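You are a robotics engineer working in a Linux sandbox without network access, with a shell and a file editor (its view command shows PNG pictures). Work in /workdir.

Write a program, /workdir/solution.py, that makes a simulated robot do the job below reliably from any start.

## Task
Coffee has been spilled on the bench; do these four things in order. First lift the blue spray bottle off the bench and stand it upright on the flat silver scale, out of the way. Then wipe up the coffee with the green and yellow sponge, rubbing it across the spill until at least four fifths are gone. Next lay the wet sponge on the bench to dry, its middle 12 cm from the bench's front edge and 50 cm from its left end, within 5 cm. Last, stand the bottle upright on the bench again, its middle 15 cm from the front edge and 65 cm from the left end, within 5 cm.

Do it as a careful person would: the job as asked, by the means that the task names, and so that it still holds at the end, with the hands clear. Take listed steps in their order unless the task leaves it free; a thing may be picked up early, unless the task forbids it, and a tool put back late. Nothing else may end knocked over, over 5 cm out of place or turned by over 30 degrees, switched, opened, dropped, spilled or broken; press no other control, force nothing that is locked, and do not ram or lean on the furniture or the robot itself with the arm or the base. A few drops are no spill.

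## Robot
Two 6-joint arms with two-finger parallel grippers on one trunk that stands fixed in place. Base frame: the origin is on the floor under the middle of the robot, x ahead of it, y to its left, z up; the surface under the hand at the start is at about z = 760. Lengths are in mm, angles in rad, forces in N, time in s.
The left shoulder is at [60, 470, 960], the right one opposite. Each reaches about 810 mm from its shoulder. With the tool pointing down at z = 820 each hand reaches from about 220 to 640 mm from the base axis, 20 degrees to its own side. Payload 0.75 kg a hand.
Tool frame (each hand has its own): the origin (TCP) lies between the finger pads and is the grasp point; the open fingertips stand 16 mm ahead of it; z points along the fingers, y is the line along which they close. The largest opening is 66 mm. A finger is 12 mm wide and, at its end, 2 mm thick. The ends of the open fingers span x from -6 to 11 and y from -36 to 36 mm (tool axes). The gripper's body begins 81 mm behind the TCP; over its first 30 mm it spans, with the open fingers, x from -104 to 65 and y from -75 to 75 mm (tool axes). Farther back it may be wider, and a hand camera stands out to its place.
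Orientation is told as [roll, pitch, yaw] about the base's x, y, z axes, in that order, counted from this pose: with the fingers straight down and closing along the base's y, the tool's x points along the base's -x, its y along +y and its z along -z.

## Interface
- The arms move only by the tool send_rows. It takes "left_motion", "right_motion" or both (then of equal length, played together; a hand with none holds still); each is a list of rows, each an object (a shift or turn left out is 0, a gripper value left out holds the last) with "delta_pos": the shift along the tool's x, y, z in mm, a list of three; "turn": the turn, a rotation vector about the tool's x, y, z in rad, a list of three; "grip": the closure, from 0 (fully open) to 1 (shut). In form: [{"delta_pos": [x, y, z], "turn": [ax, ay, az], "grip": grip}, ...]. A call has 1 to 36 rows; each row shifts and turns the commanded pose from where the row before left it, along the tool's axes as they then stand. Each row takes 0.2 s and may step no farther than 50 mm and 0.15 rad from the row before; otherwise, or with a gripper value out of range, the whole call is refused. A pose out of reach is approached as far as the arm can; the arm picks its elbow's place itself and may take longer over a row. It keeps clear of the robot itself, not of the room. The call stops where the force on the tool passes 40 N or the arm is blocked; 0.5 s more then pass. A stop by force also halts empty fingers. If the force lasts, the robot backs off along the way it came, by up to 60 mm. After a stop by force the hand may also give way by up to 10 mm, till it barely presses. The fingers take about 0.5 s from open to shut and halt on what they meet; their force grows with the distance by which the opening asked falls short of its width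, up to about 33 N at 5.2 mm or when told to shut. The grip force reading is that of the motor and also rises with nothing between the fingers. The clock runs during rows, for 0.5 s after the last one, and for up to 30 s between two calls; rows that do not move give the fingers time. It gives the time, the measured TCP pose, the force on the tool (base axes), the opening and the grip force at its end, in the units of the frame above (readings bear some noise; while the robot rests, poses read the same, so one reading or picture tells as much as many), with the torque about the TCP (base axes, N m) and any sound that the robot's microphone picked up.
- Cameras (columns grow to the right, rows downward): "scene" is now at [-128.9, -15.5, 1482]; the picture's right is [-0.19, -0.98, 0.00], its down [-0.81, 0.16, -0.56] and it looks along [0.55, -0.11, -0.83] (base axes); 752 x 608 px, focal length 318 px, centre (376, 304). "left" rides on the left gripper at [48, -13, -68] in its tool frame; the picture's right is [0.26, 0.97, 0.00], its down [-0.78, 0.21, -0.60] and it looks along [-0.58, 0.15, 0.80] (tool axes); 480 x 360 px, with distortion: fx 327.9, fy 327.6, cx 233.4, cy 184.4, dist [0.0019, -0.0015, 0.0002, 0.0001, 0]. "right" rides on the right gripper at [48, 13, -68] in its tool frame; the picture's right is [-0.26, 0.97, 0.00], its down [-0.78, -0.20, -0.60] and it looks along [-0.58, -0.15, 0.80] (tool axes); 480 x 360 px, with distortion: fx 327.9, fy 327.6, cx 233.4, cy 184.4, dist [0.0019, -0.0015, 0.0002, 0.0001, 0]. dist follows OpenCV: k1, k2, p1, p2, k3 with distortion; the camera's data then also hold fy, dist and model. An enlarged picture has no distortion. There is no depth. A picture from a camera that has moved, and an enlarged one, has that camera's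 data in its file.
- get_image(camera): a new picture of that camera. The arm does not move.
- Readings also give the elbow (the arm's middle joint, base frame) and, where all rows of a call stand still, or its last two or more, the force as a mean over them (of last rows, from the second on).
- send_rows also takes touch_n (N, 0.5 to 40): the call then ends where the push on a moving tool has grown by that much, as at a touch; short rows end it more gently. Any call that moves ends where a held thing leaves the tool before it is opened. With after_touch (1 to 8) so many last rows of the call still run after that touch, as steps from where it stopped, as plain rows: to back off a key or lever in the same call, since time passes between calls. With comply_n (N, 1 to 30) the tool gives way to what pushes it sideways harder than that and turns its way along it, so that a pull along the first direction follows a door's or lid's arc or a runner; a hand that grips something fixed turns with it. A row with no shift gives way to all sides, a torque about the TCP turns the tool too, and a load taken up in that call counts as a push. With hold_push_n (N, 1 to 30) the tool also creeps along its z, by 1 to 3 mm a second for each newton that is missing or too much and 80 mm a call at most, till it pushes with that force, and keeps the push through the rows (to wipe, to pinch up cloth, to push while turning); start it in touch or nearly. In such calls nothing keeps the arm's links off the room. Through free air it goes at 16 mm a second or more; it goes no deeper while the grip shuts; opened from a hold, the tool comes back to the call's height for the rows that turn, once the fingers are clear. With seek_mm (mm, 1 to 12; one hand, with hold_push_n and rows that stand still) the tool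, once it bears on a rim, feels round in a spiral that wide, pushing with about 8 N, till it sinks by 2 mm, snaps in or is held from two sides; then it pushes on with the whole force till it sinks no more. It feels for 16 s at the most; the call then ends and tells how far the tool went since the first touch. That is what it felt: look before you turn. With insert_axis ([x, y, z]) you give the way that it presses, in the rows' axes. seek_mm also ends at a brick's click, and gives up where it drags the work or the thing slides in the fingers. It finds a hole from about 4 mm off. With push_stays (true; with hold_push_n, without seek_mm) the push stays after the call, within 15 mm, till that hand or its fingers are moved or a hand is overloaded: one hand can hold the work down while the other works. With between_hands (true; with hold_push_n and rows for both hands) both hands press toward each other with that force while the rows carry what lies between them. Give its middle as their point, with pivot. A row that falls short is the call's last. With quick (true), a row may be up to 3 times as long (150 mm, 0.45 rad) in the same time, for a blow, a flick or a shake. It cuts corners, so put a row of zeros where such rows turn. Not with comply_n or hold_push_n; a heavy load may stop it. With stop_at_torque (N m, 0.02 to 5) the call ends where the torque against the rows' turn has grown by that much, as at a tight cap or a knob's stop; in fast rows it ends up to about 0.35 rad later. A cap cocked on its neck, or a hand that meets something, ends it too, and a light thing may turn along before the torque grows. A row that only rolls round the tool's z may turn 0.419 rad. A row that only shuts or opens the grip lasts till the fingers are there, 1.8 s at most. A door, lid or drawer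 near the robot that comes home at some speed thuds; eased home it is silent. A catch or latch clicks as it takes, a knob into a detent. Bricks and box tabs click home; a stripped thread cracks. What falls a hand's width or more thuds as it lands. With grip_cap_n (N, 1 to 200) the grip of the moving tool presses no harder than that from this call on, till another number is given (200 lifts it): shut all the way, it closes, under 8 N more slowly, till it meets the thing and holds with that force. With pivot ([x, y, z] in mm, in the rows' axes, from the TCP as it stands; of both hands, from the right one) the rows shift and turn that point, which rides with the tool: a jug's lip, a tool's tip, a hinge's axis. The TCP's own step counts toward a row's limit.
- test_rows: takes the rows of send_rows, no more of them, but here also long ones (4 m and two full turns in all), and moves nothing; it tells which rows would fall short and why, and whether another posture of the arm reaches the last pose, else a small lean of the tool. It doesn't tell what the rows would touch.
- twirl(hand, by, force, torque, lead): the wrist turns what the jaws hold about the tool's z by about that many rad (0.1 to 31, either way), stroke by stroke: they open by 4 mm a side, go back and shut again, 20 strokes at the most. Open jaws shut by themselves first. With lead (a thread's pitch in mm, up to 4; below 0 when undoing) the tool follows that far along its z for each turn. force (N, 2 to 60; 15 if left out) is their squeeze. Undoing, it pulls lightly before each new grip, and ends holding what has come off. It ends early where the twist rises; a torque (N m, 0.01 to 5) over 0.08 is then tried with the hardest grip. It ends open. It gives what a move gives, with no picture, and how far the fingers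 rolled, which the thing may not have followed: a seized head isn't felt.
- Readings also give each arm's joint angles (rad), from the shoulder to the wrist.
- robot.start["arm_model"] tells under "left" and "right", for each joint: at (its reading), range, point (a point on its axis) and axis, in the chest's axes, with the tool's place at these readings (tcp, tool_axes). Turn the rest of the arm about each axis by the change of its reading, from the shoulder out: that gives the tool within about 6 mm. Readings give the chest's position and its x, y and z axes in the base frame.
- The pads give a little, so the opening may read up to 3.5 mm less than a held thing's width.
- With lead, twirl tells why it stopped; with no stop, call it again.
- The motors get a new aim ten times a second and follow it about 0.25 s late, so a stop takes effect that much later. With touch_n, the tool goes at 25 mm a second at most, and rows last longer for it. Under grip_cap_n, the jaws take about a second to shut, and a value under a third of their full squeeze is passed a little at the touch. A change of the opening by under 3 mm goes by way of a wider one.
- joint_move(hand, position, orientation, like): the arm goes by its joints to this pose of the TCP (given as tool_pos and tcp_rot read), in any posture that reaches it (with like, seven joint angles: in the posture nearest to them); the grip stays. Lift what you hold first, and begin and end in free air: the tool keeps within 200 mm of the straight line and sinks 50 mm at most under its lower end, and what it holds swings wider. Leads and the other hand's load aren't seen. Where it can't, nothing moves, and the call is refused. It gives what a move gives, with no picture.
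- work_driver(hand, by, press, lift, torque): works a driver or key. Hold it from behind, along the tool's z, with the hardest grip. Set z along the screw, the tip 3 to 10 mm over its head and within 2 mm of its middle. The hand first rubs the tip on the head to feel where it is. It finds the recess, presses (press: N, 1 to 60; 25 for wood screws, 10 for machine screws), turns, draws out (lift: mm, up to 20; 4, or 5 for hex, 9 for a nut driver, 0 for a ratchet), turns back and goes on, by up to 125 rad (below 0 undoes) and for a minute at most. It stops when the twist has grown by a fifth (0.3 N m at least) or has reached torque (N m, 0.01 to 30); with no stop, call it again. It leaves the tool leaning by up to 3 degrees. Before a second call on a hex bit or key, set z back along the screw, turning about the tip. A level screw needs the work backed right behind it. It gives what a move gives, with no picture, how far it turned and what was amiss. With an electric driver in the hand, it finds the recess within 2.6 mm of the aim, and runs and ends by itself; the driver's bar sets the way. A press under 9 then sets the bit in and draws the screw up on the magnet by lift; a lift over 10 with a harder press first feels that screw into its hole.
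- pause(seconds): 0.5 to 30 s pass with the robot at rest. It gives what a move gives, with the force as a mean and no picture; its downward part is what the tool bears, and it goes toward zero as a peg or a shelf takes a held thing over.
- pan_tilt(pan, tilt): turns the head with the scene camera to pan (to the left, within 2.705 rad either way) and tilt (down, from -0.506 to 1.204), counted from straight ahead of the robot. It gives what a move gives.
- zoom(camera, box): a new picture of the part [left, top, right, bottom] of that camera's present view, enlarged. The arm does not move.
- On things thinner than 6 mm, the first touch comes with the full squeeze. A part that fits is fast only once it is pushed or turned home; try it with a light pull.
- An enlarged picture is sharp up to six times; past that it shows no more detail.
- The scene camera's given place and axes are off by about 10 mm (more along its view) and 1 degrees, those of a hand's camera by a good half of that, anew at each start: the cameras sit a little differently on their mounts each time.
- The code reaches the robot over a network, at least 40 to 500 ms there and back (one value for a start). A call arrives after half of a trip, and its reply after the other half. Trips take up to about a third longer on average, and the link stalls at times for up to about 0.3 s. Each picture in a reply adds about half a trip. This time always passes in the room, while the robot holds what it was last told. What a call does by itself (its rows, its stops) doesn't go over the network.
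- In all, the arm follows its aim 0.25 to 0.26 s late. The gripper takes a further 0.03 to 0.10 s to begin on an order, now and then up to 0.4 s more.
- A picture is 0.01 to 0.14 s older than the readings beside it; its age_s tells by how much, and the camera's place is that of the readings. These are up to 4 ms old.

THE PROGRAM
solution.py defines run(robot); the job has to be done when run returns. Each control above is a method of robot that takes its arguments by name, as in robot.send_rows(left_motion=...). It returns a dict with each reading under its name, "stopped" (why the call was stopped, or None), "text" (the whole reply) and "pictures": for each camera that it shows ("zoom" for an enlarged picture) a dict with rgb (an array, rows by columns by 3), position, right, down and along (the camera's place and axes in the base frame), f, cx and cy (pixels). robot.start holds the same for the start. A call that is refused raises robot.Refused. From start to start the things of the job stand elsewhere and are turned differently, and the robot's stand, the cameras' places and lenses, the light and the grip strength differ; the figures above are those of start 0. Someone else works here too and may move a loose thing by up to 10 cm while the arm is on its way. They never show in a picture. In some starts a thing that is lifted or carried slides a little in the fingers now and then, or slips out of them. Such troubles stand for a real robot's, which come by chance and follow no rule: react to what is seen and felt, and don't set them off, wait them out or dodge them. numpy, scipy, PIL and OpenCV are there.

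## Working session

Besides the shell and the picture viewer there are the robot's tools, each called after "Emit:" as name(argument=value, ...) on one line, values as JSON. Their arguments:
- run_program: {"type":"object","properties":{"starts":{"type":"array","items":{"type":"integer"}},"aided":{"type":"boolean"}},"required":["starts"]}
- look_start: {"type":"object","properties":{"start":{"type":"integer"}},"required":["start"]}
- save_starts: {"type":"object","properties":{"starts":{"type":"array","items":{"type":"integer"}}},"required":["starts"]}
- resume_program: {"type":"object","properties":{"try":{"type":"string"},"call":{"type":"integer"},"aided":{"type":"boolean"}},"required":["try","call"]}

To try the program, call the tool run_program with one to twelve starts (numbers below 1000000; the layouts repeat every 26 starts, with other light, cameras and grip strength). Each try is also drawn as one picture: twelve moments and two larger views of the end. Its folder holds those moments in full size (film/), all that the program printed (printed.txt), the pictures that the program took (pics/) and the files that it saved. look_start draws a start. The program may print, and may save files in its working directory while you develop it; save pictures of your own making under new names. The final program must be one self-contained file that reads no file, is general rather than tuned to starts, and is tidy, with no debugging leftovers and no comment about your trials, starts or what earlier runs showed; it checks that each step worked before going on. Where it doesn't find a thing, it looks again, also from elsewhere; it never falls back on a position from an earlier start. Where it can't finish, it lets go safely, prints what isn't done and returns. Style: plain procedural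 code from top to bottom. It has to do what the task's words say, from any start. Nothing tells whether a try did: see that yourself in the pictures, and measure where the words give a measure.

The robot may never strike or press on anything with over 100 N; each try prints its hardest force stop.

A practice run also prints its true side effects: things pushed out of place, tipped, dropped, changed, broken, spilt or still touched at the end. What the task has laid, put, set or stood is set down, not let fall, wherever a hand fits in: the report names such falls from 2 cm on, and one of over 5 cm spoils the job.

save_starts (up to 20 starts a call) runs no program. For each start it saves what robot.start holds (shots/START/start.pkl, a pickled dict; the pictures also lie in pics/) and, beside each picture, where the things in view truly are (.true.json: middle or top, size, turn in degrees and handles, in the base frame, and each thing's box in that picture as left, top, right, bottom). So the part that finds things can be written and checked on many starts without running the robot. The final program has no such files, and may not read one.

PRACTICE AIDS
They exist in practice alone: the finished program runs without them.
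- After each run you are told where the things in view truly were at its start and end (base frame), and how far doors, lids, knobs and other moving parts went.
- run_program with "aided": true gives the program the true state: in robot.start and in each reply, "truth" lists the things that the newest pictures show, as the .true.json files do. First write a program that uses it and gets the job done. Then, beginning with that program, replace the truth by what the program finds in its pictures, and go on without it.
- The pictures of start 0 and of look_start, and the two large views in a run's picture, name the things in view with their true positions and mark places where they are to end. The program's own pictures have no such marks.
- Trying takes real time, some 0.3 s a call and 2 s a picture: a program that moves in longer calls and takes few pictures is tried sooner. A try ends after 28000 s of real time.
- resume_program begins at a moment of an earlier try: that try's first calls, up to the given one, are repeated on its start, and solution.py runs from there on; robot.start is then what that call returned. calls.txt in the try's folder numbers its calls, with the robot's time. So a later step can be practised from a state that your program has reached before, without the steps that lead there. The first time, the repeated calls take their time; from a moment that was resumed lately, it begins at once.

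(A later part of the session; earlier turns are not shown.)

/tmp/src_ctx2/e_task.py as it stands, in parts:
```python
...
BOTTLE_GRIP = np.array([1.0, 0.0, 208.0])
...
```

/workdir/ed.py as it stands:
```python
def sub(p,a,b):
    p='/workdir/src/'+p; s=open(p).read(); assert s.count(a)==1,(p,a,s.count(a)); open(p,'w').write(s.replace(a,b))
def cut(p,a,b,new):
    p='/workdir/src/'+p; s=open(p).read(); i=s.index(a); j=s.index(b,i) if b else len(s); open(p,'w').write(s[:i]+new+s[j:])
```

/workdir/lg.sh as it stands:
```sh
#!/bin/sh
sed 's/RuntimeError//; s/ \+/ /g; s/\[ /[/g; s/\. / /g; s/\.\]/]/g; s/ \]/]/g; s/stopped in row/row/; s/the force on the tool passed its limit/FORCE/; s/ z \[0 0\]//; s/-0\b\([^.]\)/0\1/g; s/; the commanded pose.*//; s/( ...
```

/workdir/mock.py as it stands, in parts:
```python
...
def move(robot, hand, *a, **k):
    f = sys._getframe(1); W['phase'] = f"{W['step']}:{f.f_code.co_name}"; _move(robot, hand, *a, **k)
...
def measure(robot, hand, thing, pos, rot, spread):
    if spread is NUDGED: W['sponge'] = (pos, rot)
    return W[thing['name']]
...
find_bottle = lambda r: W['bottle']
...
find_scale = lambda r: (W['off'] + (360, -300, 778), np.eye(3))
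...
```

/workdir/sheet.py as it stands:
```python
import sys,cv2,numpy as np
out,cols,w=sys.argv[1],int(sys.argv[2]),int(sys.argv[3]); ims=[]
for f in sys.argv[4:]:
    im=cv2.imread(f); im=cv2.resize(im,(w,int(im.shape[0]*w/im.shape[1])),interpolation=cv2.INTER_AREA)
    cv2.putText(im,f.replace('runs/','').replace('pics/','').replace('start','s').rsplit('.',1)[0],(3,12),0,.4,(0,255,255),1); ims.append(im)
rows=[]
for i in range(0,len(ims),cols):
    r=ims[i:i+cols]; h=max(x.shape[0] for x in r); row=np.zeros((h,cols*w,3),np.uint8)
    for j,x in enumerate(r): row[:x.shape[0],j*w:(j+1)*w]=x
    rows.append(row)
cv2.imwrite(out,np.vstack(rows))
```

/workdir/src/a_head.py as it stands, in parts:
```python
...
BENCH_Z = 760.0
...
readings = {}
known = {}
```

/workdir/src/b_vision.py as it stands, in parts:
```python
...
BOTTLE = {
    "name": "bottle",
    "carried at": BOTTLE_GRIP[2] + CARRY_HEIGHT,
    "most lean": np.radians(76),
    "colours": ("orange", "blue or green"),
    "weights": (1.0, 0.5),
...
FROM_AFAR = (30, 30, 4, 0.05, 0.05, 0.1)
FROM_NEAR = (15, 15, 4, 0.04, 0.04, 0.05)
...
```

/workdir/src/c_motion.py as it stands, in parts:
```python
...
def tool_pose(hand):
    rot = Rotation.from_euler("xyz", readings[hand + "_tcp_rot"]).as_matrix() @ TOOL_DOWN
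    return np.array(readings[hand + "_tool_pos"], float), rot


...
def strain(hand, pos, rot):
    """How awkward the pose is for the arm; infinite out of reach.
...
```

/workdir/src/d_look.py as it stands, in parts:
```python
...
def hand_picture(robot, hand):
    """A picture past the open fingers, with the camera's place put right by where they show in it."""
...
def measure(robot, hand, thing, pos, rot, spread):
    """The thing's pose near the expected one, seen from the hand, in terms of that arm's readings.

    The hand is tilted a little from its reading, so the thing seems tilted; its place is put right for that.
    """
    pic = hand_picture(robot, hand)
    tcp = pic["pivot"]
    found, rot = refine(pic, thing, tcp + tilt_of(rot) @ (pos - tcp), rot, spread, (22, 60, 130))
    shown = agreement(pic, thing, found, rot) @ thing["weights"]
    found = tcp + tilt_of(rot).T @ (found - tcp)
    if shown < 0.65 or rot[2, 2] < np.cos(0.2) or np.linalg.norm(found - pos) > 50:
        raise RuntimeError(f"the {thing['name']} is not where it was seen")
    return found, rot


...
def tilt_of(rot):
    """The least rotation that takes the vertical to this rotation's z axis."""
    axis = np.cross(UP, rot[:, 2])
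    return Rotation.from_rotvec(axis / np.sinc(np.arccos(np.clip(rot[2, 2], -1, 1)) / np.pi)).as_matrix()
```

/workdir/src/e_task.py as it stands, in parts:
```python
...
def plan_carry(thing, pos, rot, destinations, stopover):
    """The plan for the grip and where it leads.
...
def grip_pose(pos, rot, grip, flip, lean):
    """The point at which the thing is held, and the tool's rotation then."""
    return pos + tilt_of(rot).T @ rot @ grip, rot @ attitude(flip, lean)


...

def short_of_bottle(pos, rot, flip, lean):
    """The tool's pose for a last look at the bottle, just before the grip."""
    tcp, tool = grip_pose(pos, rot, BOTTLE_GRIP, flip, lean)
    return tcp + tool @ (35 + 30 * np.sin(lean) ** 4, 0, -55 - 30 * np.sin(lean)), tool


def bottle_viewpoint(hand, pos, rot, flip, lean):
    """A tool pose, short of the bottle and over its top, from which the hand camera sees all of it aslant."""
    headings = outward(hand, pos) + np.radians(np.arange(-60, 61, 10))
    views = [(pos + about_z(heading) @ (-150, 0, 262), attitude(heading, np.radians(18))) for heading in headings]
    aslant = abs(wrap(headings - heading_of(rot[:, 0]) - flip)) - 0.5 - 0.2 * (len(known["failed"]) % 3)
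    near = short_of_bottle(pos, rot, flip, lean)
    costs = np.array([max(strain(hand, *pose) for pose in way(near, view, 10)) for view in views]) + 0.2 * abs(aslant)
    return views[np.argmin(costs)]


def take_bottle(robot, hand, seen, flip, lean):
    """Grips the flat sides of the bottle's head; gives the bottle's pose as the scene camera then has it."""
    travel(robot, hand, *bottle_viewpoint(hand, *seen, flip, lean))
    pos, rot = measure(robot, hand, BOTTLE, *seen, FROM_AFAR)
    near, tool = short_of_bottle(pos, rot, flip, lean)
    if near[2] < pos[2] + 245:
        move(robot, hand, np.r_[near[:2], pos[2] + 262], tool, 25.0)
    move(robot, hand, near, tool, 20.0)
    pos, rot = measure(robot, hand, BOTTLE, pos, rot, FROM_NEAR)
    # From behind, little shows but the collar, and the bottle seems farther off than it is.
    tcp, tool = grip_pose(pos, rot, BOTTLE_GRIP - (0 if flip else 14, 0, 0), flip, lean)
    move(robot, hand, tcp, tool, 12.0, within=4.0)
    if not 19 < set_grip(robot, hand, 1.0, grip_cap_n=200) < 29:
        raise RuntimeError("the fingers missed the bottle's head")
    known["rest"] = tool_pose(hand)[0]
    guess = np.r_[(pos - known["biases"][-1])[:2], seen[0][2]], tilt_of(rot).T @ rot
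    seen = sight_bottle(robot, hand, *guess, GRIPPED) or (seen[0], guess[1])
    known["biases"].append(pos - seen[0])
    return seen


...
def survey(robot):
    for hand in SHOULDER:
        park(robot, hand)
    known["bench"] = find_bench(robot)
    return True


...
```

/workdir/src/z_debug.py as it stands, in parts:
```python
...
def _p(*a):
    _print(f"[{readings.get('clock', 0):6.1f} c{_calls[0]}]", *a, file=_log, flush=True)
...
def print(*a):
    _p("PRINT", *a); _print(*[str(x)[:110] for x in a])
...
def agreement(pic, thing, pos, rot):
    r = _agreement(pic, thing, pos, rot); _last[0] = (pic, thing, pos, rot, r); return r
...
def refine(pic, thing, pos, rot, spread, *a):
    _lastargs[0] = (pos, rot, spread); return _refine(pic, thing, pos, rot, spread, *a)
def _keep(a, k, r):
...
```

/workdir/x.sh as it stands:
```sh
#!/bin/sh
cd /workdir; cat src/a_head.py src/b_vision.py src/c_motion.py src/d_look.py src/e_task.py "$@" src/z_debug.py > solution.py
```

```bash
cd /workdir && python3 - <<'EOF'
from ed import *
cut('e_task.py', 'def short_of_bottle', 'def bottle_viewpoint', '''def short_of_bottle(hand, pos, rot, flip, lean):
    """The tool's pose for a last look at the bottle; a little to the camera's side, to see past its head."""
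    tcp, tool = grip_pose(pos, rot, BOTTLE_GRIP, flip, lean)
    return tcp + tool @ (70, 20 if hand == "right" else -20, -55 - 30 * np.sin(lean)), tool


''')
sub('e_task.py', "near = short_of_bottle(pos,", "near = short_of_bottle(hand, pos,")
sub('e_task.py', "near, tool = short_of_bottle(pos,", "near, tool = short_of_bottle(hand, pos,")
cut('e_task.py', "    # From behind, little shows", "    move(robot, hand, tcp, tool, 12.0, within=4.0)", '''    tcp, tool = grip_pose(pos, rot, BOTTLE_GRIP, flip, lean)
    move(robot, hand, tcp + tool @ (40, 0, -50 - 25 * np.sin(lean)), tool, 15.0)
''')
cut('d_look.py', "    found, rot = refine(pic, thing, tcp + tilt_of(rot)", "    found = tcp + tilt_of(rot).T", '''    seeming, across = tcp + tilt_of(rot) @ (pos - tcp), tool_pose(hand)[1][:, 1]
    fits = [refine(pic, thing, seeming + shift * across, rot, spread, (22, 60, 130)) for shift in (0, spread[0], -spread[0])]
    found, rot = max(fits, key=lambda fit: agreement(pic, thing, *fit) @ thing["weights"] - np.linalg.norm(fit[0] - seeming) / 400)
    shown = agreement(pic, thing, found, rot) @ thing["weights"]
''')
EOF
cat > exp/e12.py <<'EOF'
def run(robot):
    readings.update(robot.start); known.update(arms=robot.start["arm_model"], biases=[np.zeros(3)], failed=[])
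    survey(robot); known["scale"] = middle, rot = find_scale(robot)
    seen = find_bottle(robot)
    (hand, flip, lean0, final), _ = plan_carry(BOTTLE, *seen, [middle], np.r_[middle[:2], BENCH_Z] + (33, 148, 0))
    for lean in np.radians([19, 29, 38, 48, 57, 67]):
        if strain(hand, *grip_pose(*seen, BOTTLE_GRIP, flip, lean)) > 3: continue
        try:
            known["failed"].append(0)
            view = bottle_viewpoint(hand, *seen, flip, lean); move(robot, hand, *view)
            pos, rot = measure(robot, hand, BOTTLE, *seen, FROM_AFAR); far = pos
            near, tool = short_of_bottle(hand, pos, rot, flip, lean)
            if near[2] < pos[2] + 245: move(robot, hand, np.r_[near[:2], pos[2] + 262], tool, 25.0)
            move(robot, hand, near, tool, 20.0)
            pos, rot = measure(robot, hand, BOTTLE, pos, rot, FROM_NEAR)
            tcp, tool = grip_pose(pos, rot, BOTTLE_GRIP, flip, lean); way_in = tcp + tool @ (40, 0, -50 - 25 * np.sin(lean))
            move(robot, hand, way_in, tool, 15.0)
            move(robot, hand, tcp + tool @ (0, 0, -8), tool, 12.0)
            pic = hand_picture(robot, hand); t = tool_pose(hand)[0]
            agreement(pic, BOTTLE, t + tilt_of(rot) @ (pos - t), rot)
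            _p("TRIAL", hand, flip > 0, round(np.degrees(lean)), "far-near", (far - pos) @ rot, "near", (pos - seen[0]) @ rot, _keep(0, 0, None))
            move(robot, hand, way_in, tool, 15.0)
        except RuntimeError as e: _p("TRIAL", hand, round(np.degrees(lean)), "FAILED", e)
        pos, tool = tool_pose(hand); move(robot, hand, np.r_[pos[:2], 1035], tool)
EOF
./x.sh exp/e12.py; export OMP_NUM_THREADS=1; python3 mock.py 0 | grep -v "rate 0.[012][0-9]  w [0-9.]*  rows [0-9]* t[0-9] \[\]" | cut -c1-170
```

```text
17/0 r0.3/29 Sl1.1/35 r0.2/19 | bend -0.24  roll 2.19  rate 0.30 wipe_spill:move_sponge w 531.25  rows 485 t3 []
1 flagged of 26
```

Emit:
run_program(starts=[40,30,43,31], aided=true)

```text
start 40: the program ran to its end; ended at 128 s after 66 calls; force stops 0; side effects: sponge was laid on the spill, not wiped over it; picture: runs/030_start40/film.png
truly, at the start (base frame, mm): glass cleaner bottle middle [412.0, -82.0, 872.0], turned -91.0 degrees; flat digital scale pan top [378.0, -250.0, 778.0], turned -90.0 degrees; bench sponge middle [353.0, 99.0, 776.0]; bench front top [410.0, -400.0, 760.0], turned -90.0 degrees; glass cleaner bottle trigger middle [413.0, -51.0, 940.0], turned to -0.0 degrees (shut 0.0, open 20.0); flat digital scale middle [360.0, -250.0, 769.0], turned -90.0 degrees; undersize washer middle [519.0, -172.0, 765.0], turned -90.0 degrees; black hex nut middle [520.0, -133.0, 767.0], turned -70.0 degrees; pen middle [525.0, 50.0, 765.0], turned -94.0 degrees; thin hex bolt middle [516.0, -92.0, 768.0], turned -12.0 degrees; blue goods tray middle [540.0, -130.0, 771.0], turned -90.0 degrees; large washer middle [560.0, -170.0, 765.0], turned -90.0 degrees; long hex bolt middle [560.0, -90.0, 769.0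], turned 10.0 degrees; ink pad middle [528.0, 260.0, 767.0], turned -90.0 degrees; measure key middle [625.0, 77.0, 804.0], slid to -0.0 (shut 0.0, open 4.0); count key middle [625.0, 131.0, 804.0], slid to -0.0 (shut 0.0, open 4.0)
truly, at the end (base frame, mm): glass cleaner bottle middle [412.0, -82.0, 872.0], turned -91.0 degrees; flat digital scale pan top [378.0, -250.0, 778.0], turned -90.0 degrees; bench sponge middle [353.0, 99.0, 776.0]; bench front top [410.0, -400.0, 760.0], turned -90.0 degrees; glass cleaner bottle trigger middle [413.0, -51.0, 940.0], turned to -0.0 degrees (shut 0.0, open 20.0); flat digital scale middle [360.0, -250.0, 769.0], turned -90.0 degrees; blue dust cloth middle [350.0, 439.0, 764.0], its own corners [[234.0, 543.0, 764.0], [245.0, 326.0, 763.0], [463.0, 337.0, 767.0], [453.0, 552.0, 765.0]], 100% lying open; undersize washer middle [519.0, -172.0, 765.0], turned -90.0 degrees; black hex nut middle [520.0, -133.0, 767.0], turned -70.0 degrees; flat digital scale tare button middle [274.0, -305.0, 779.0], slid to -0.0 (shut 0.0, open 2.0); blue goods tray middle [540.0, -130.0, 771.0], turned -90.0 degrees; large washer middle [560.0, -170.0, 765.0], turned -90.0 degrees; long hex bolt middle [560.0, -90.0, 769.0], turned 10.0 degrees; clear lot key middle [625.0, -31.0, 804.0], slid to -0.0 (shut 0.0, open 4.0); grey console cable middle [635.0, -185.0, 765.0]; old yellow lot card middle [528.0, 470.0, 760.0], its own corners [[493.0, 535.0, 760.0], [487.0, 408.0, 760.0], [563.0, 404.0, 760.0], [569.0, 531.0, 760.0]], 100% lying open
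truly, parts that move: glass cleaner bottle trigger turns from 0 (shut) to 20 (open) degrees: -0 at the start, -0 to -0 on the way, -0 at the end; measure key slides from 0 (shut) to 4 (open) mm: -0 at the start, -0 to -0 on the way, -0 at the end; count key slides from 0 (shut) to 4 (open) mm: -0 at the start, -0 to -0 on the way, -0 at the end; clear lot key slides from 0 (shut) to 4 (open) mm: -0 at the start, -0 to -0 on the way, -0 at the end; flat digital scale tare button slides from 0 (shut) to 2 (open) mm: -0 at the start, -0 to -0 on the way, -0 at the end; add to lot key slides from 0 (shut) to 4 (open) mm: -0 at the start, -0 to -0 on the way, -0 at the end

start 30: the program ran to its end; ended at 120 s after 58 calls; force stops 0; side effects: sponge was laid on the spill, not wiped over it; picture: runs/030_start30/film.png
truly, at the start (base frame, mm): glass cleaner bottle middle [424.0, -16.0, 872.0], turned -170.0 degrees; flat digital scale pan top [378.0, -200.0, 778.0], turned -90.0 degrees; bench sponge middle [409.0, 288.0, 776.0]; bench front top [410.0, -350.0, 760.0], turned -90.0 degrees; flat digital scale middle [360.0, -200.0, 769.0], turned -90.0 degrees; flat digital scale tare button middle [274.0, -255.0, 779.0], slid to -0.0 (shut 0.0, open 2.0); thin hex bolt middle [516.0, -42.0, 768.0], turned -12.0 degrees; black hex nut middle [520.0, -83.0, 767.0], turned -70.0 degrees; undersize washer middle [519.0, -122.0, 765.0], turned -90.0 degrees; pen middle [525.0, 100.0, 765.0], turned -94.0 degrees; blue goods tray middle [540.0, -80.0, 771.0], turned -90.0 degrees; ink pad middle [528.0, 310.0, 767.0], turned -90.0 degrees; long hex bolt middle [560.0, -40.0, 769.0], turned 10.0 degrees; large washer middle [560.0, -120.0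, 765.0], turned -90.0 degrees; count key middle [625.0, 181.0, 804.0], slid to -0.0 (shut 0.0, open 4.0); measure key middle [625.0, 127.0, 804.0], slid to -0.0 (shut 0.0, open 4.0)
truly, at the end (base frame, mm): glass cleaner bottle middle [424.0, -16.0, 872.0], turned -170.0 degrees; flat digital scale pan top [378.0, -200.0, 778.0], turned -90.0 degrees; bench sponge middle [409.0, 288.0, 776.0]; glass cleaner bottle trigger middle [455.0, -10.0, 940.0], turned to -0.0 degrees (shut 0.0, open 20.0); blue dust cloth middle [350.0, 489.0, 764.0], its own corners [[234.0, 593.0, 764.0], [245.0, 376.0, 763.0], [463.0, 387.0, 767.0], [453.0, 602.0, 765.0]], 100% lying open; flat digital scale middle [360.0, -200.0, 769.0], turned -90.0 degrees; thin hex bolt middle [516.0, -42.0, 768.0], turned -12.0 degrees; black hex nut middle [520.0, -83.0, 767.0], turned -70.0 degrees; undersize washer middle [519.0, -122.0, 765.0], turned -90.0 degrees; blue goods tray middle [540.0, -80.0, 771.0], turned -90.0 degrees; flat digital scale tare button middle [274.0, -255.0, 779.0], slid to -0.0 (shut 0.0, open 2.0); pen middle [525.0, 100.0, 765.0], turned -94.0 degrees; large washer middle [560.0, -120.0, 765.0], turned -90.0 degrees; clear lot key middle [625.0, 19.0, 804.0], slid to -0.0 (shut 0.0, open 4.0); add to lot key middle [625.0, 73.0, 804.0], slid to -0.0 (shut 0.0, open 4.0); old yellow lot card middle [528.0, 520.0, 760.0], its own corners [[493.0, 585.0, 760.0], [487.0, 458.0, 760.0], [563.0, 454.0, 760.0], [569.0, 581.0, 760.0]], 100% lying open
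truly, parts that move: flat digital scale tare button slides from 0 (shut) to 2 (open) mm: -0 at the start, -0 to -0 on the way, -0 at the end; count key slides from 0 (shut) to 4 (open) mm: -0 at the start, -0 to -0 on the way, -0 at the end; measure key slides from 0 (shut) to 4 (open) mm: -0 at the start, -0 to -0 on the way, -0 at the end; ink pad lid turns from 0 (shut) to 182 (open) degrees: 182 at the start, 182 to 182 on the way, 182 at the end; glass cleaner bottle trigger turns from 0 (shut) to 20 (open) degrees: -0 at the start, -0 to -0 on the way, -0 at the end; clear lot key slides from 0 (shut) to 4 (open) mm: -0 at the start, -0 to -0 on the way, -0 at the end; add to lot key slides from 0 (shut) to 4 (open) mm: -0 at the start, -0 to -0 on the way, -0 at the end; field knob turns from -35 (shut) to 35 (open) degrees: -35 at the start, -35 to -35 on the way, -35 at the end

start 43: the program ran to its end; ended at 126 s after 67 calls; force stops 0; side effects: sponge was laid on the spill, not wiped over it; picture: runs/030_start43/film.png
truly, at the start (base frame, mm): glass cleaner bottle middle [404.0, -118.0, 872.0], turned -83.0 degrees; flat digital scale pan top [378.0, -300.0, 778.0], turned -90.0 degrees; bench sponge middle [317.0, 144.0, 776.0]; bench front top [410.0, -450.0, 760.0], turned -90.0 degrees; glass cleaner bottle trigger middle [400.0, -87.0, 940.0], turned to -0.0 degrees (shut 0.0, open 20.0); flat digital scale middle [360.0, -300.0, 769.0], turned -90.0 degrees; flat digital scale tare button middle [274.0, -355.0, 779.0], slid to -0.0 (shut 0.0, open 2.0); undersize washer middle [519.0, -222.0, 765.0], turned -90.0 degrees; black hex nut middle [520.0, -183.0, 767.0], turned -70.0 degrees; large washer middle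 [560.0, -220.0, 765.0], turned -90.0 degrees; blue goods tray middle [540.0, -180.0, 771.0], turned -90.0 degrees; pen middle [525.0, 0.0, 765.0], turned -94.0 degrees; thin hex bolt middle [516.0, -142.0, 768.0], turned -12.0 degrees; long hex bolt middle [560.0, -140.0, 769.0], turned 10.0 degrees; green pass tray middle [594.0, -435.0, 774.0], turned -90.0 degrees; ink pad middle [528.0, 210.0, 767.0], turned -90.0 degrees
truly, at the end (base frame, mm): glass cleaner bottle middle [404.0, -118.0, 872.0], turned -83.0 degrees; flat digital scale pan top [378.0, -300.0, 778.0], turned -90.0 degrees; bench sponge middle [317.0, 144.0, 776.0]; bench front top [410.0, -450.0, 760.0], turned -90.0 degrees; glass cleaner bottle trigger middle [400.0, -87.0, 940.0], turned to -0.0 degrees (shut 0.0, open 20.0); black hex nut middle [520.0, -183.0, 767.0], turned -70.0 degrees; flat digital scale middle [360.0, -300.0, 769.0], turned -90.0 degrees; undersize washer middle [519.0, -222.0, 765.0], turned -90.0 degrees; blue goods tray middle [540.0, -180.0, 771.0], turned -90.0 degrees; long hex bolt middle [560.0, -140.0, 769.0], turned 10.0 degrees; large washer middle [560.0, -220.0, 765.0], turned -90.0 degrees; blue dust cloth middle [350.0, 389.0, 764.0], its own corners [[234.0, 493.0, 764.0], [245.0, 276.0, 763.0], [463.0, 287.0, 767.0], [453.0, 502.0, 765.0]], 100% lying open; clear lot key middle [625.0, -81.0, 804.0], slid to -0.0 (shut 0.0, open 4.0); flat digital scale tare button middle [274.0, -355.0, 779.0], slid to -0.0 (shut 0.0, open 2.0); grey console cable middle [635.0, -235.0, 765.0]; pen middle [525.0, 0.0, 765.0], turned -94.0 degrees
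truly, parts that move: glass cleaner bottle trigger turns from 0 (shut) to 20 (open) degrees: -0 at the start, -0 to -0 on the way, -0 at the end; flat digital scale tare button slides from 0 (shut) to 2 (open) mm: -0 at the start, -0 to -0 on the way, -0 at the end; clear lot key slides from 0 (shut) to 4 (open) mm: -0 at the start, -0 to -0 on the way, -0 at the end; add to lot key slides from 0 (shut) to 4 (open) mm: -0 at the start, -0 to -0 on the way, -0 at the end; measure key slides from 0 (shut) to 4 (open) mm: -0 at the start, -0 to -0 on the way, -0 at the end

start 31: the program ran to its end; ended at 107 s after 57 calls; force stops 0; side effects: sponge was laid on the spill, not wiped over it; picture: runs/030_start31/film.png
truly, at the start (base frame, mm): glass cleaner bottle middle [420.0, -1.0, 872.0], turned -56.0 degrees; flat digital scale pan top [378.0, -200.0, 778.0], turned -90.0 degrees; bench sponge middle [384.0, 271.0, 776.0]; bench front top [410.0, -350.0, 760.0], turned -90.0 degrees; glass cleaner bottle trigger middle [403.0, 24.0, 940.0], turned to -0.0 degrees (shut 0.0, open 20.0); flat digital scale middle [360.0, -200.0, 769.0], turned -90.0 degrees; flat digital scale tare button middle [274.0, -255.0, 779.0], slid to -0.0 (shut 0.0, open 2.0); pen middle [525.0, 100.0, 765.0], turned -94.0 degrees; black hex nut middle [520.0, -83.0, 767.0], turned -70.0 degrees; thin hex bolt middle [516.0, -42.0, 768.0], turned -12.0 degrees; undersize washer middle [519.0, -122.0, 765.0], turned -90.0 degrees; ink pad middle [528.0, 310.0, 767.0], turned -90.0 degrees; blue goods tray middle [540.0, -80.0, 771.0], turned -90.0 degrees; measure key middle [625.0, 127.0, 804.0], slid to -0.0 (shut 0.0, open 4.0); count key middle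 [625.0, 181.0, 804.0], slid to -0.0 (shut 0.0, open 4.0); add to lot key middle [625.0, 73.0, 804.0], slid to -0.0 (shut 0.0, open 4.0)
truly, at the end (base frame, mm): glass cleaner bottle middle [420.0, -1.0, 872.0], turned -56.0 degrees; flat digital scale pan top [378.0, -200.0, 778.0], turned -90.0 degrees; bench sponge middle [384.0, 271.0, 776.0]; bench front top [410.0, -350.0, 760.0], turned -90.0 degrees; glass cleaner bottle trigger middle [403.0, 24.0, 940.0], turned to -0.0 degrees (shut 0.0, open 20.0); pen middle [525.0, 100.0, 765.0], turned -94.0 degrees; thin hex bolt middle [516.0, -42.0, 768.0], turned -12.0 degrees; black hex nut middle [520.0, -83.0, 767.0], turned -70.0 degrees; long hex bolt middle [560.0, -40.0, 769.0], turned 10.0 degrees; add to lot key middle [625.0, 73.0, 804.0], slid to -0.0 (shut 0.0, open 4.0); clear lot key middle [625.0, 19.0, 804.0], slid to -0.0 (shut 0.0, open 4.0); blue goods tray middle [540.0, -80.0, 771.0], turned -90.0 degrees; measure key middle [625.0, 127.0, 804.0], slid to -0.0 (shut 0.0, open 4.0); undersize washer middle [519.0, -122.0, 765.0], turned -90.0 degrees; count key middle [625.0, 181.0, 804.0], slid to -0.0 (shut 0.0, open 4.0); top lamp switch middle [675.0, 92.0, 832.0], turned to 22.0 degrees (shut -22.0, open 22.0)
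truly, parts that move: glass cleaner bottle trigger turns from 0 (shut) to 20 (open) degrees: -0 at the start, -0 to -0 on the way, -0 at the end; flat digital scale tare button slides from 0 (shut) to 2 (open) mm: -0 at the start, -0 to -0 on the way, -0 at the end; measure key slides from 0 (shut) to 4 (open) mm: -0 at the start, -0 to -0 on the way, -0 at the end; count key slides from 0 (shut) to 4 (open) mm: -0 at the start, -0 to -0 on the way, -0 at the end; add to lot key slides from 0 (shut) to 4 (open) mm: -0 at the start, -0 to -0 on the way, -0 at the end; ink pad lid turns from 0 (shut) to 182 (open) degrees: 182 at the start, 182 to 182 on the way, 182 at the end; clear lot key slides from 0 (shut) to 4 (open) mm: -0 at the start, -0 to -0 on the way, -0 at the end; top lamp switch turns from -22 (shut) to 22 (open) degrees: 22 at the start, 22 to 22 on the way, 22 at the end
```

```bash
cd /workdir && for r in runs/030_*; do echo $r; ./lg.sh $(basename $r) | grep "TRIAL\|measure" | sed 's/^\[[^]]*\]//; s/measure -> .*> *) d .* in tool .*fit/ m fit/' | tr '\n' ' ' | sed 's/ m fit[0-9]* q/ q/g; s/err \[[^]]*\]//g; s/\(TRIAL[^f]*far-near[^f]*fit[0-9]*\) q \[[^]]*\]/\1\n/g' | sed 's/  */ /g' | cut -c1-170; done
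```

```text
runs/030_start30
 q [89 78] q [62 81] TRIAL right False 29 far-near [4.6 -0.9 1.4] near [11.5 -21.8 -1.1] fit3
 q [89 76] q [75 84] TRIAL right False 38 far-near [6.2 6.6 2.1] near [13.4 -23.8 -1.5] fit6
 q [81 78] q [75 85] TRIAL right False 48 far-near [-1.3 1 2.2] near [10.1 -27.1 -2.3] fit9
 q [88 79] q [82 91] TRIAL right False 57 far-near [0.4 8 2.5] near [18 -28.3 -2.3] fit12
 q [89 75] q [85 87] TRIAL right False 67 far-near [-3.7 13.8 1.3] near [24.1 -30.8 -0.9] fit15
 
runs/030_start31
 q [82 78] q [73 82] TRIAL left True 19 far-near [-0.4 -4.6 2] near [-9.2 10.7 -3] fit3 q [63 13] q [80 79] q [75 86] TRIAL left True 29 far-near [1 -3.1 2.3] near [-10.5
runs/030_start40
 q [77 74] q [56 82] TRIAL right False 19 far-near [0.4 -4.1 1] near [-14.1 -1.3 -5.9] fit3
 q [80 73] q [60 74] TRIAL right False 29 far-near [5.5 -14.9 1.5] near [-17.6 3.7 -5.2] fit6
 q [70 72] q [79 69] TRIAL right False 38 far-near [-0.4 -9.8 0] near [-21.3 11.7 -4.5] fit9
 q [77 74] q [74 71] TRIAL right False 48 far-near [3.4 -26.1 1.5] near [-16.2 19.4 -6.2] fit12
 q [80 73] q [73 67] TRIAL right False 57 far-near [-2.2 -35.3 2] near [-10.3 25.3 -6.3] fit15
 q [71 73] q [70 63] TRIAL right False 67 far-near [-12.1 -30.2 -0.3] near [-7 30.1 -4.6] fit18
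 
runs/030_start43
 q [83 75] q [69 77] TRIAL right False 19 far-near [4.2 -1.3 0.9] near [-4.3 -0.8 -1.4] fit3
 q [85 77] q [84 76] TRIAL right False 29 far-near [5.4 1 1.2] near [-5.1 -1.9 -1.6] fit6
 q [82 73] q [88 71] TRIAL right False 38 far-near [4.1 0.3 1.2] near [-4.3 -3.1 -2.2] fit9
 q [83 76] q [89 67] TRIAL right False 48 far-near [5.9 0.9 2.4] near [-5.6 -3.2 -2.8] fit12
 q [84 75] q [90 65] TRIAL right False 57 far-near [4 0.9 3.6] near [-3.8 -3.4 -3.8] fit15
 q [82 75] q [90 64] TRIAL right False 67 far-near [-1.4 1.2 1.3] near [2 -3.5 -3.4] fit18
 
```

```bash
cd /workdir && python3 sheet.py /tmp/s.png 4 360 runs/030_start40/fit_0{5,6}.jpg runs/030_start40/fit_1{4,5}.jpg runs/030_start30/fit_0{5,6}.jpg runs/030_start30/fit_1{4,5}.jpg runs/030_start43/fit_0{2,3}.jpg runs/030_start31/fit_1{1,2}.jpg; ./lg.sh 030_start31 | grep TRIAL | cut -c1-120
```

```text
[34.2 c15] TRIAL left True 19 far-near [-0.4 -4.6 2] near [-9.2 10.7 -3] fit3 q [63 13] 
[51.5 c25] TRIAL left True 29 far-near [1 -3.1 2.3] near [-10.5 9.2 -3.4] fit6 q [72 0] 
[66.7 c35] TRIAL left True 38 far-near [1.5 -3.8 2.2] near [-9.2 10.5 -3.5] fit9 q [69 0] 
[83.4 c45] TRIAL left True 48 far-near [-0.5 -8.1 0.6] near [-8.6 15 -2.2] fit12 q [57 0] 
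[102.9 c55] TRIAL left True 57 far-near [-2.1 -27.3 -1.9] near [-12.5 23.2 0.5] fit15 q [43 0] 
```

View /tmp/s.png

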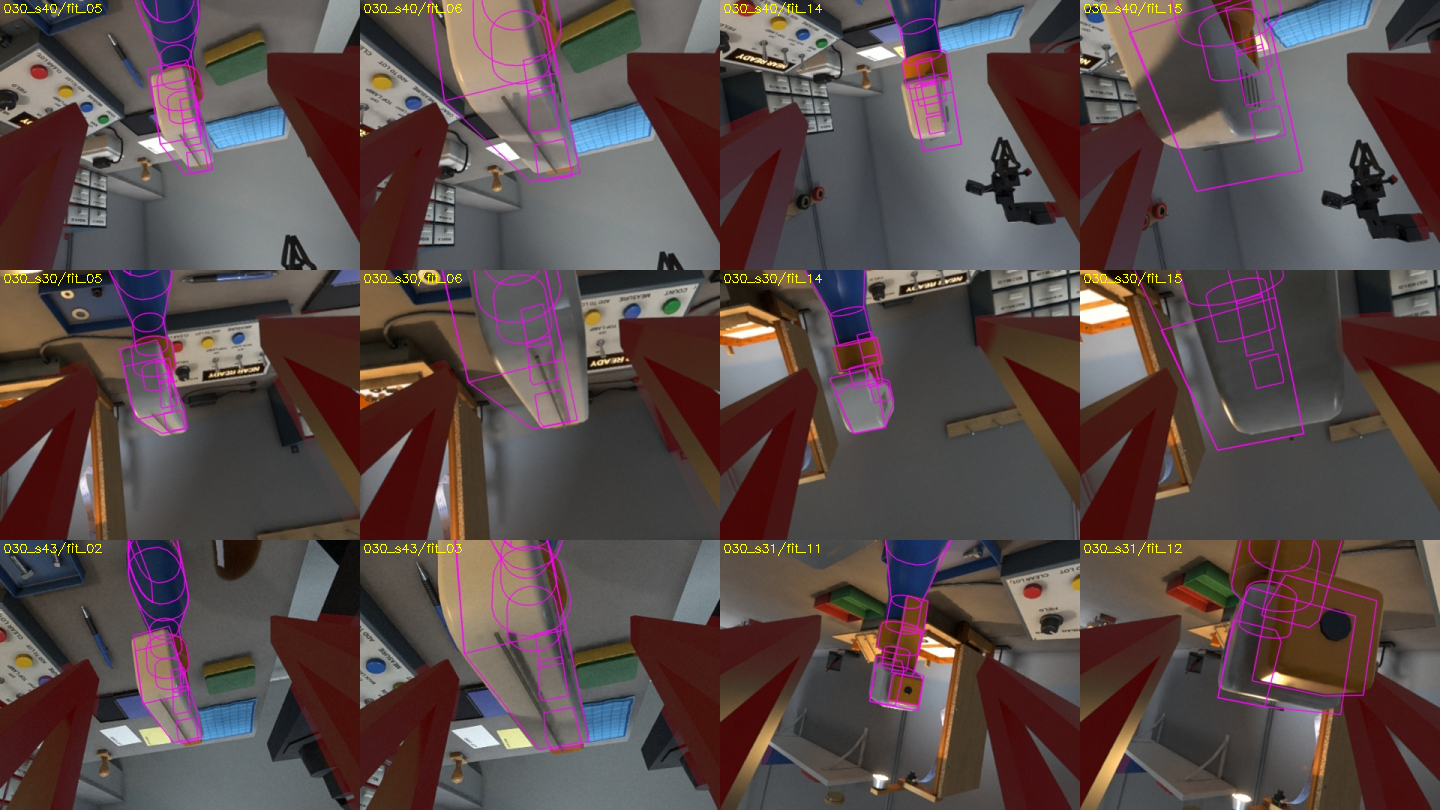

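```bash
cd /workdir && cat > t33.py <<'EOF'
import re, glob, sys, numpy as np
np.set_printoptions(precision=0, suppress=True, linewidth=200)
DY = {**dict.fromkeys((0,1,6,7,8,12,17), (0,0)), **dict.fromkeys((14,22), (0,50)), **dict.fromkeys((3,4,5,9,11,16,20,21,23,24), (0,100)), **dict.fromkeys((13,25), (0,150)), **dict.fromkeys((10,15,18,19), (50,150)), 2: (0,200)}
vec = lambda s: np.array(s.split(), float)
rows = []
for run in sorted(sum((glob.glob(f'runs/{p}_*') for p in sys.argv[1:]), [])):
    n = int(run.split('start')[1]); off = np.array(DY[n % 26]); log = open(run + '/log.txt').read()
    c, yaw = re.search(r'find_bench -> \(\[(.*?)\], <yaw (\S+)', log).groups(); c = vec(c)[:2]; a = np.radians(float(yaw)); R = np.array([[np.cos(a), -np.sin(a)], [np.sin(a), np.cos(a)]])
    out = []
    for name, pl, goal in (('sponge', (120, -500), (340, 50)), ('bottle', (150, -650), (370, -100))):
        m = re.findall(r'find_%s -> .*?\[(.*?)\], <yaw (\S+).*? err \[(.*?)\]' % name, log)[-1]
        seen, err = vec(m[0])[:2], vec(m[2])[:2]; b = np.radians(float(m[1]))
        mid = seen + (8.5 * np.array([np.cos(b), np.sin(b)]) if name == 'bottle' else 0)
        place = c + R @ pl
        out += [seen - place, place - err - goal - off, mid - err - goal - off]
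    rows.append(np.concatenate(out)); print(n, 'sponge seen', out[0], 'map', out[1], 'true', out[2], '| bottle seen', out[3], 'map', out[4], 'true', out[5])
print(np.mean(rows, 0), np.std(rows, 0))
EOF
python3 t33.py 028 029
```

```text
0 sponge seen [ 4. -4.] map [-0.  5.] true [4. 1.] | bottle seen [-3.  2.] map [1. 6.] true [-4. -0.]
1 sponge seen [-4.  1.] map [-2.  6.] true [-6.  7.] | bottle seen [3. 1.] map [-4.  8.] true [ 2. 17.]
10 sponge seen [-3. -1.] map [-4. 17.] true [-7. 16.] | bottle seen [8. 0.] map [-6. 21.] true [-5. 17.]
12 sponge seen [  1. -25.] map [1. 5.] true [  2. -20.] | bottle seen [2. 3.] map [-1.  5.] true [ 0. -0.]
5 sponge seen [-2. -1.] map [-0. 12.] true [-2. 11.] | bottle seen [ 3. -3.] map [-1. 14.] true [ 4. 19.]
6 sponge seen [ 12. -10.] map [-1.  6.] true [11. -4.] | bottle seen [-3. -0.] map [-1.  6.] true [ 1. 13.]
30 sponge seen [ 5. -1.] map [2. 2.] true [7. 1.] | bottle seen [-8.  0.] map [5. 2.] true [4. 7.]
34 sponge seen [19. 16.] map [-5. 11.] true [14. 27.] | bottle seen [ 6. -0.] map [-9. 17.] true [ 1. 24.]
35 sponge seen [3. 2.] map [-2.  7.] true [1. 9.] | bottle seen [3. 1.] map [-2.  9.] true [-5.  4.]
37 sponge seen [ 0. -4.] map [ -0. -11.] true [  0. -15.] | bottle seen [-5.  3.] map [  1. -14.] true [ 0. -3.]
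40 sponge seen [-3. -7.] map [ 2. 11.] true [-1.  4.] | bottle seen [10. -1.] map [ 1. 14.] true [14. 21.]
41 sponge seen [11. 12.] map [-3. 13.] true [ 8. 25.] | bottle seen [1. 3.] map [-1. 17.] true [-2. 11.]
42 sponge seen [1. 2.] map [ 1. -1.] true [2. 1.] | bottle seen [-3.  1.] map [ 4. -2.] true [5. 7.]
43 sponge seen [0. 7.] map [1. 8.] true [ 1. 15.] | bottle seen [5. 4.] map [-0. 10.] true [10. 21.]
[ 3. -1. -1.  7.  2.  6.  1.  1. -1.  8.  2. 11.] [ 6.  9.  2.  7.  6. 13.  5.  2.  4.  9.  5.  9.]
```

```bash
cd /workdir && ./lg.sh 026_start12 | grep "find_sponge\|measure" | head -4 | cut -c1-170; grep -c "" /dev/null; grep -l "not where it was seen" runs/*/log.txt | tr '\n' ' '; python3 - <<'EOF'
import re, glob, numpy as np
for f in sorted(glob.glob('/workdir/runs/*/log.txt')):
    for m in re.finditer(r'measure -> .* d \[(.*?)\] in tool', open(f).read()):
        d = np.array(m.group(1).split(), float)
        if np.linalg.norm(d) > 38: print(f[14:-8], d)
EOF
```

```text
[15.1 c10] find_sponge -> ({..}, ([379.5 86.1 760], <yaw -157.1>)) fit0 q [100 61] err [-18.5 9.1 0]
[15.1 c12] find_sponge -> ({..}, ([379.6 86 760], <yaw 22.9>)) fit1 q [100 65] err [-18.4 9 0]
[36.2 c15] measure -> ([399 65 760.9], <yaw 19.5 z [-1.2 -0.4]>) d [19.4 -21 0.9] in tool [-42.7 -29.2 110.5] fit2 q [99 78] err [1 -12 0.9]
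[53.2 c22] find_sponge -> ({..}, ([379.5 86.1 760], <yaw 22.9>)) fit3 q [100 65] err [-18.5 9.1 0]
0
runs/016_start0/log.txt runs/016_start10/log.txt runs/016_start18/log.txt runs/017_start19/log.txt runs/025_start1/log.txt runs/025_start12/log.txt runs/026_start1/log.txt runs/026_start12/log.txt runs/028_start10/log.txt runs/029_start30/log.txt runs/029_start40/log.txt 023_start1 [-35.7 -16.9   5.6]
025_start1 [41.6 22.8 10.6]
```

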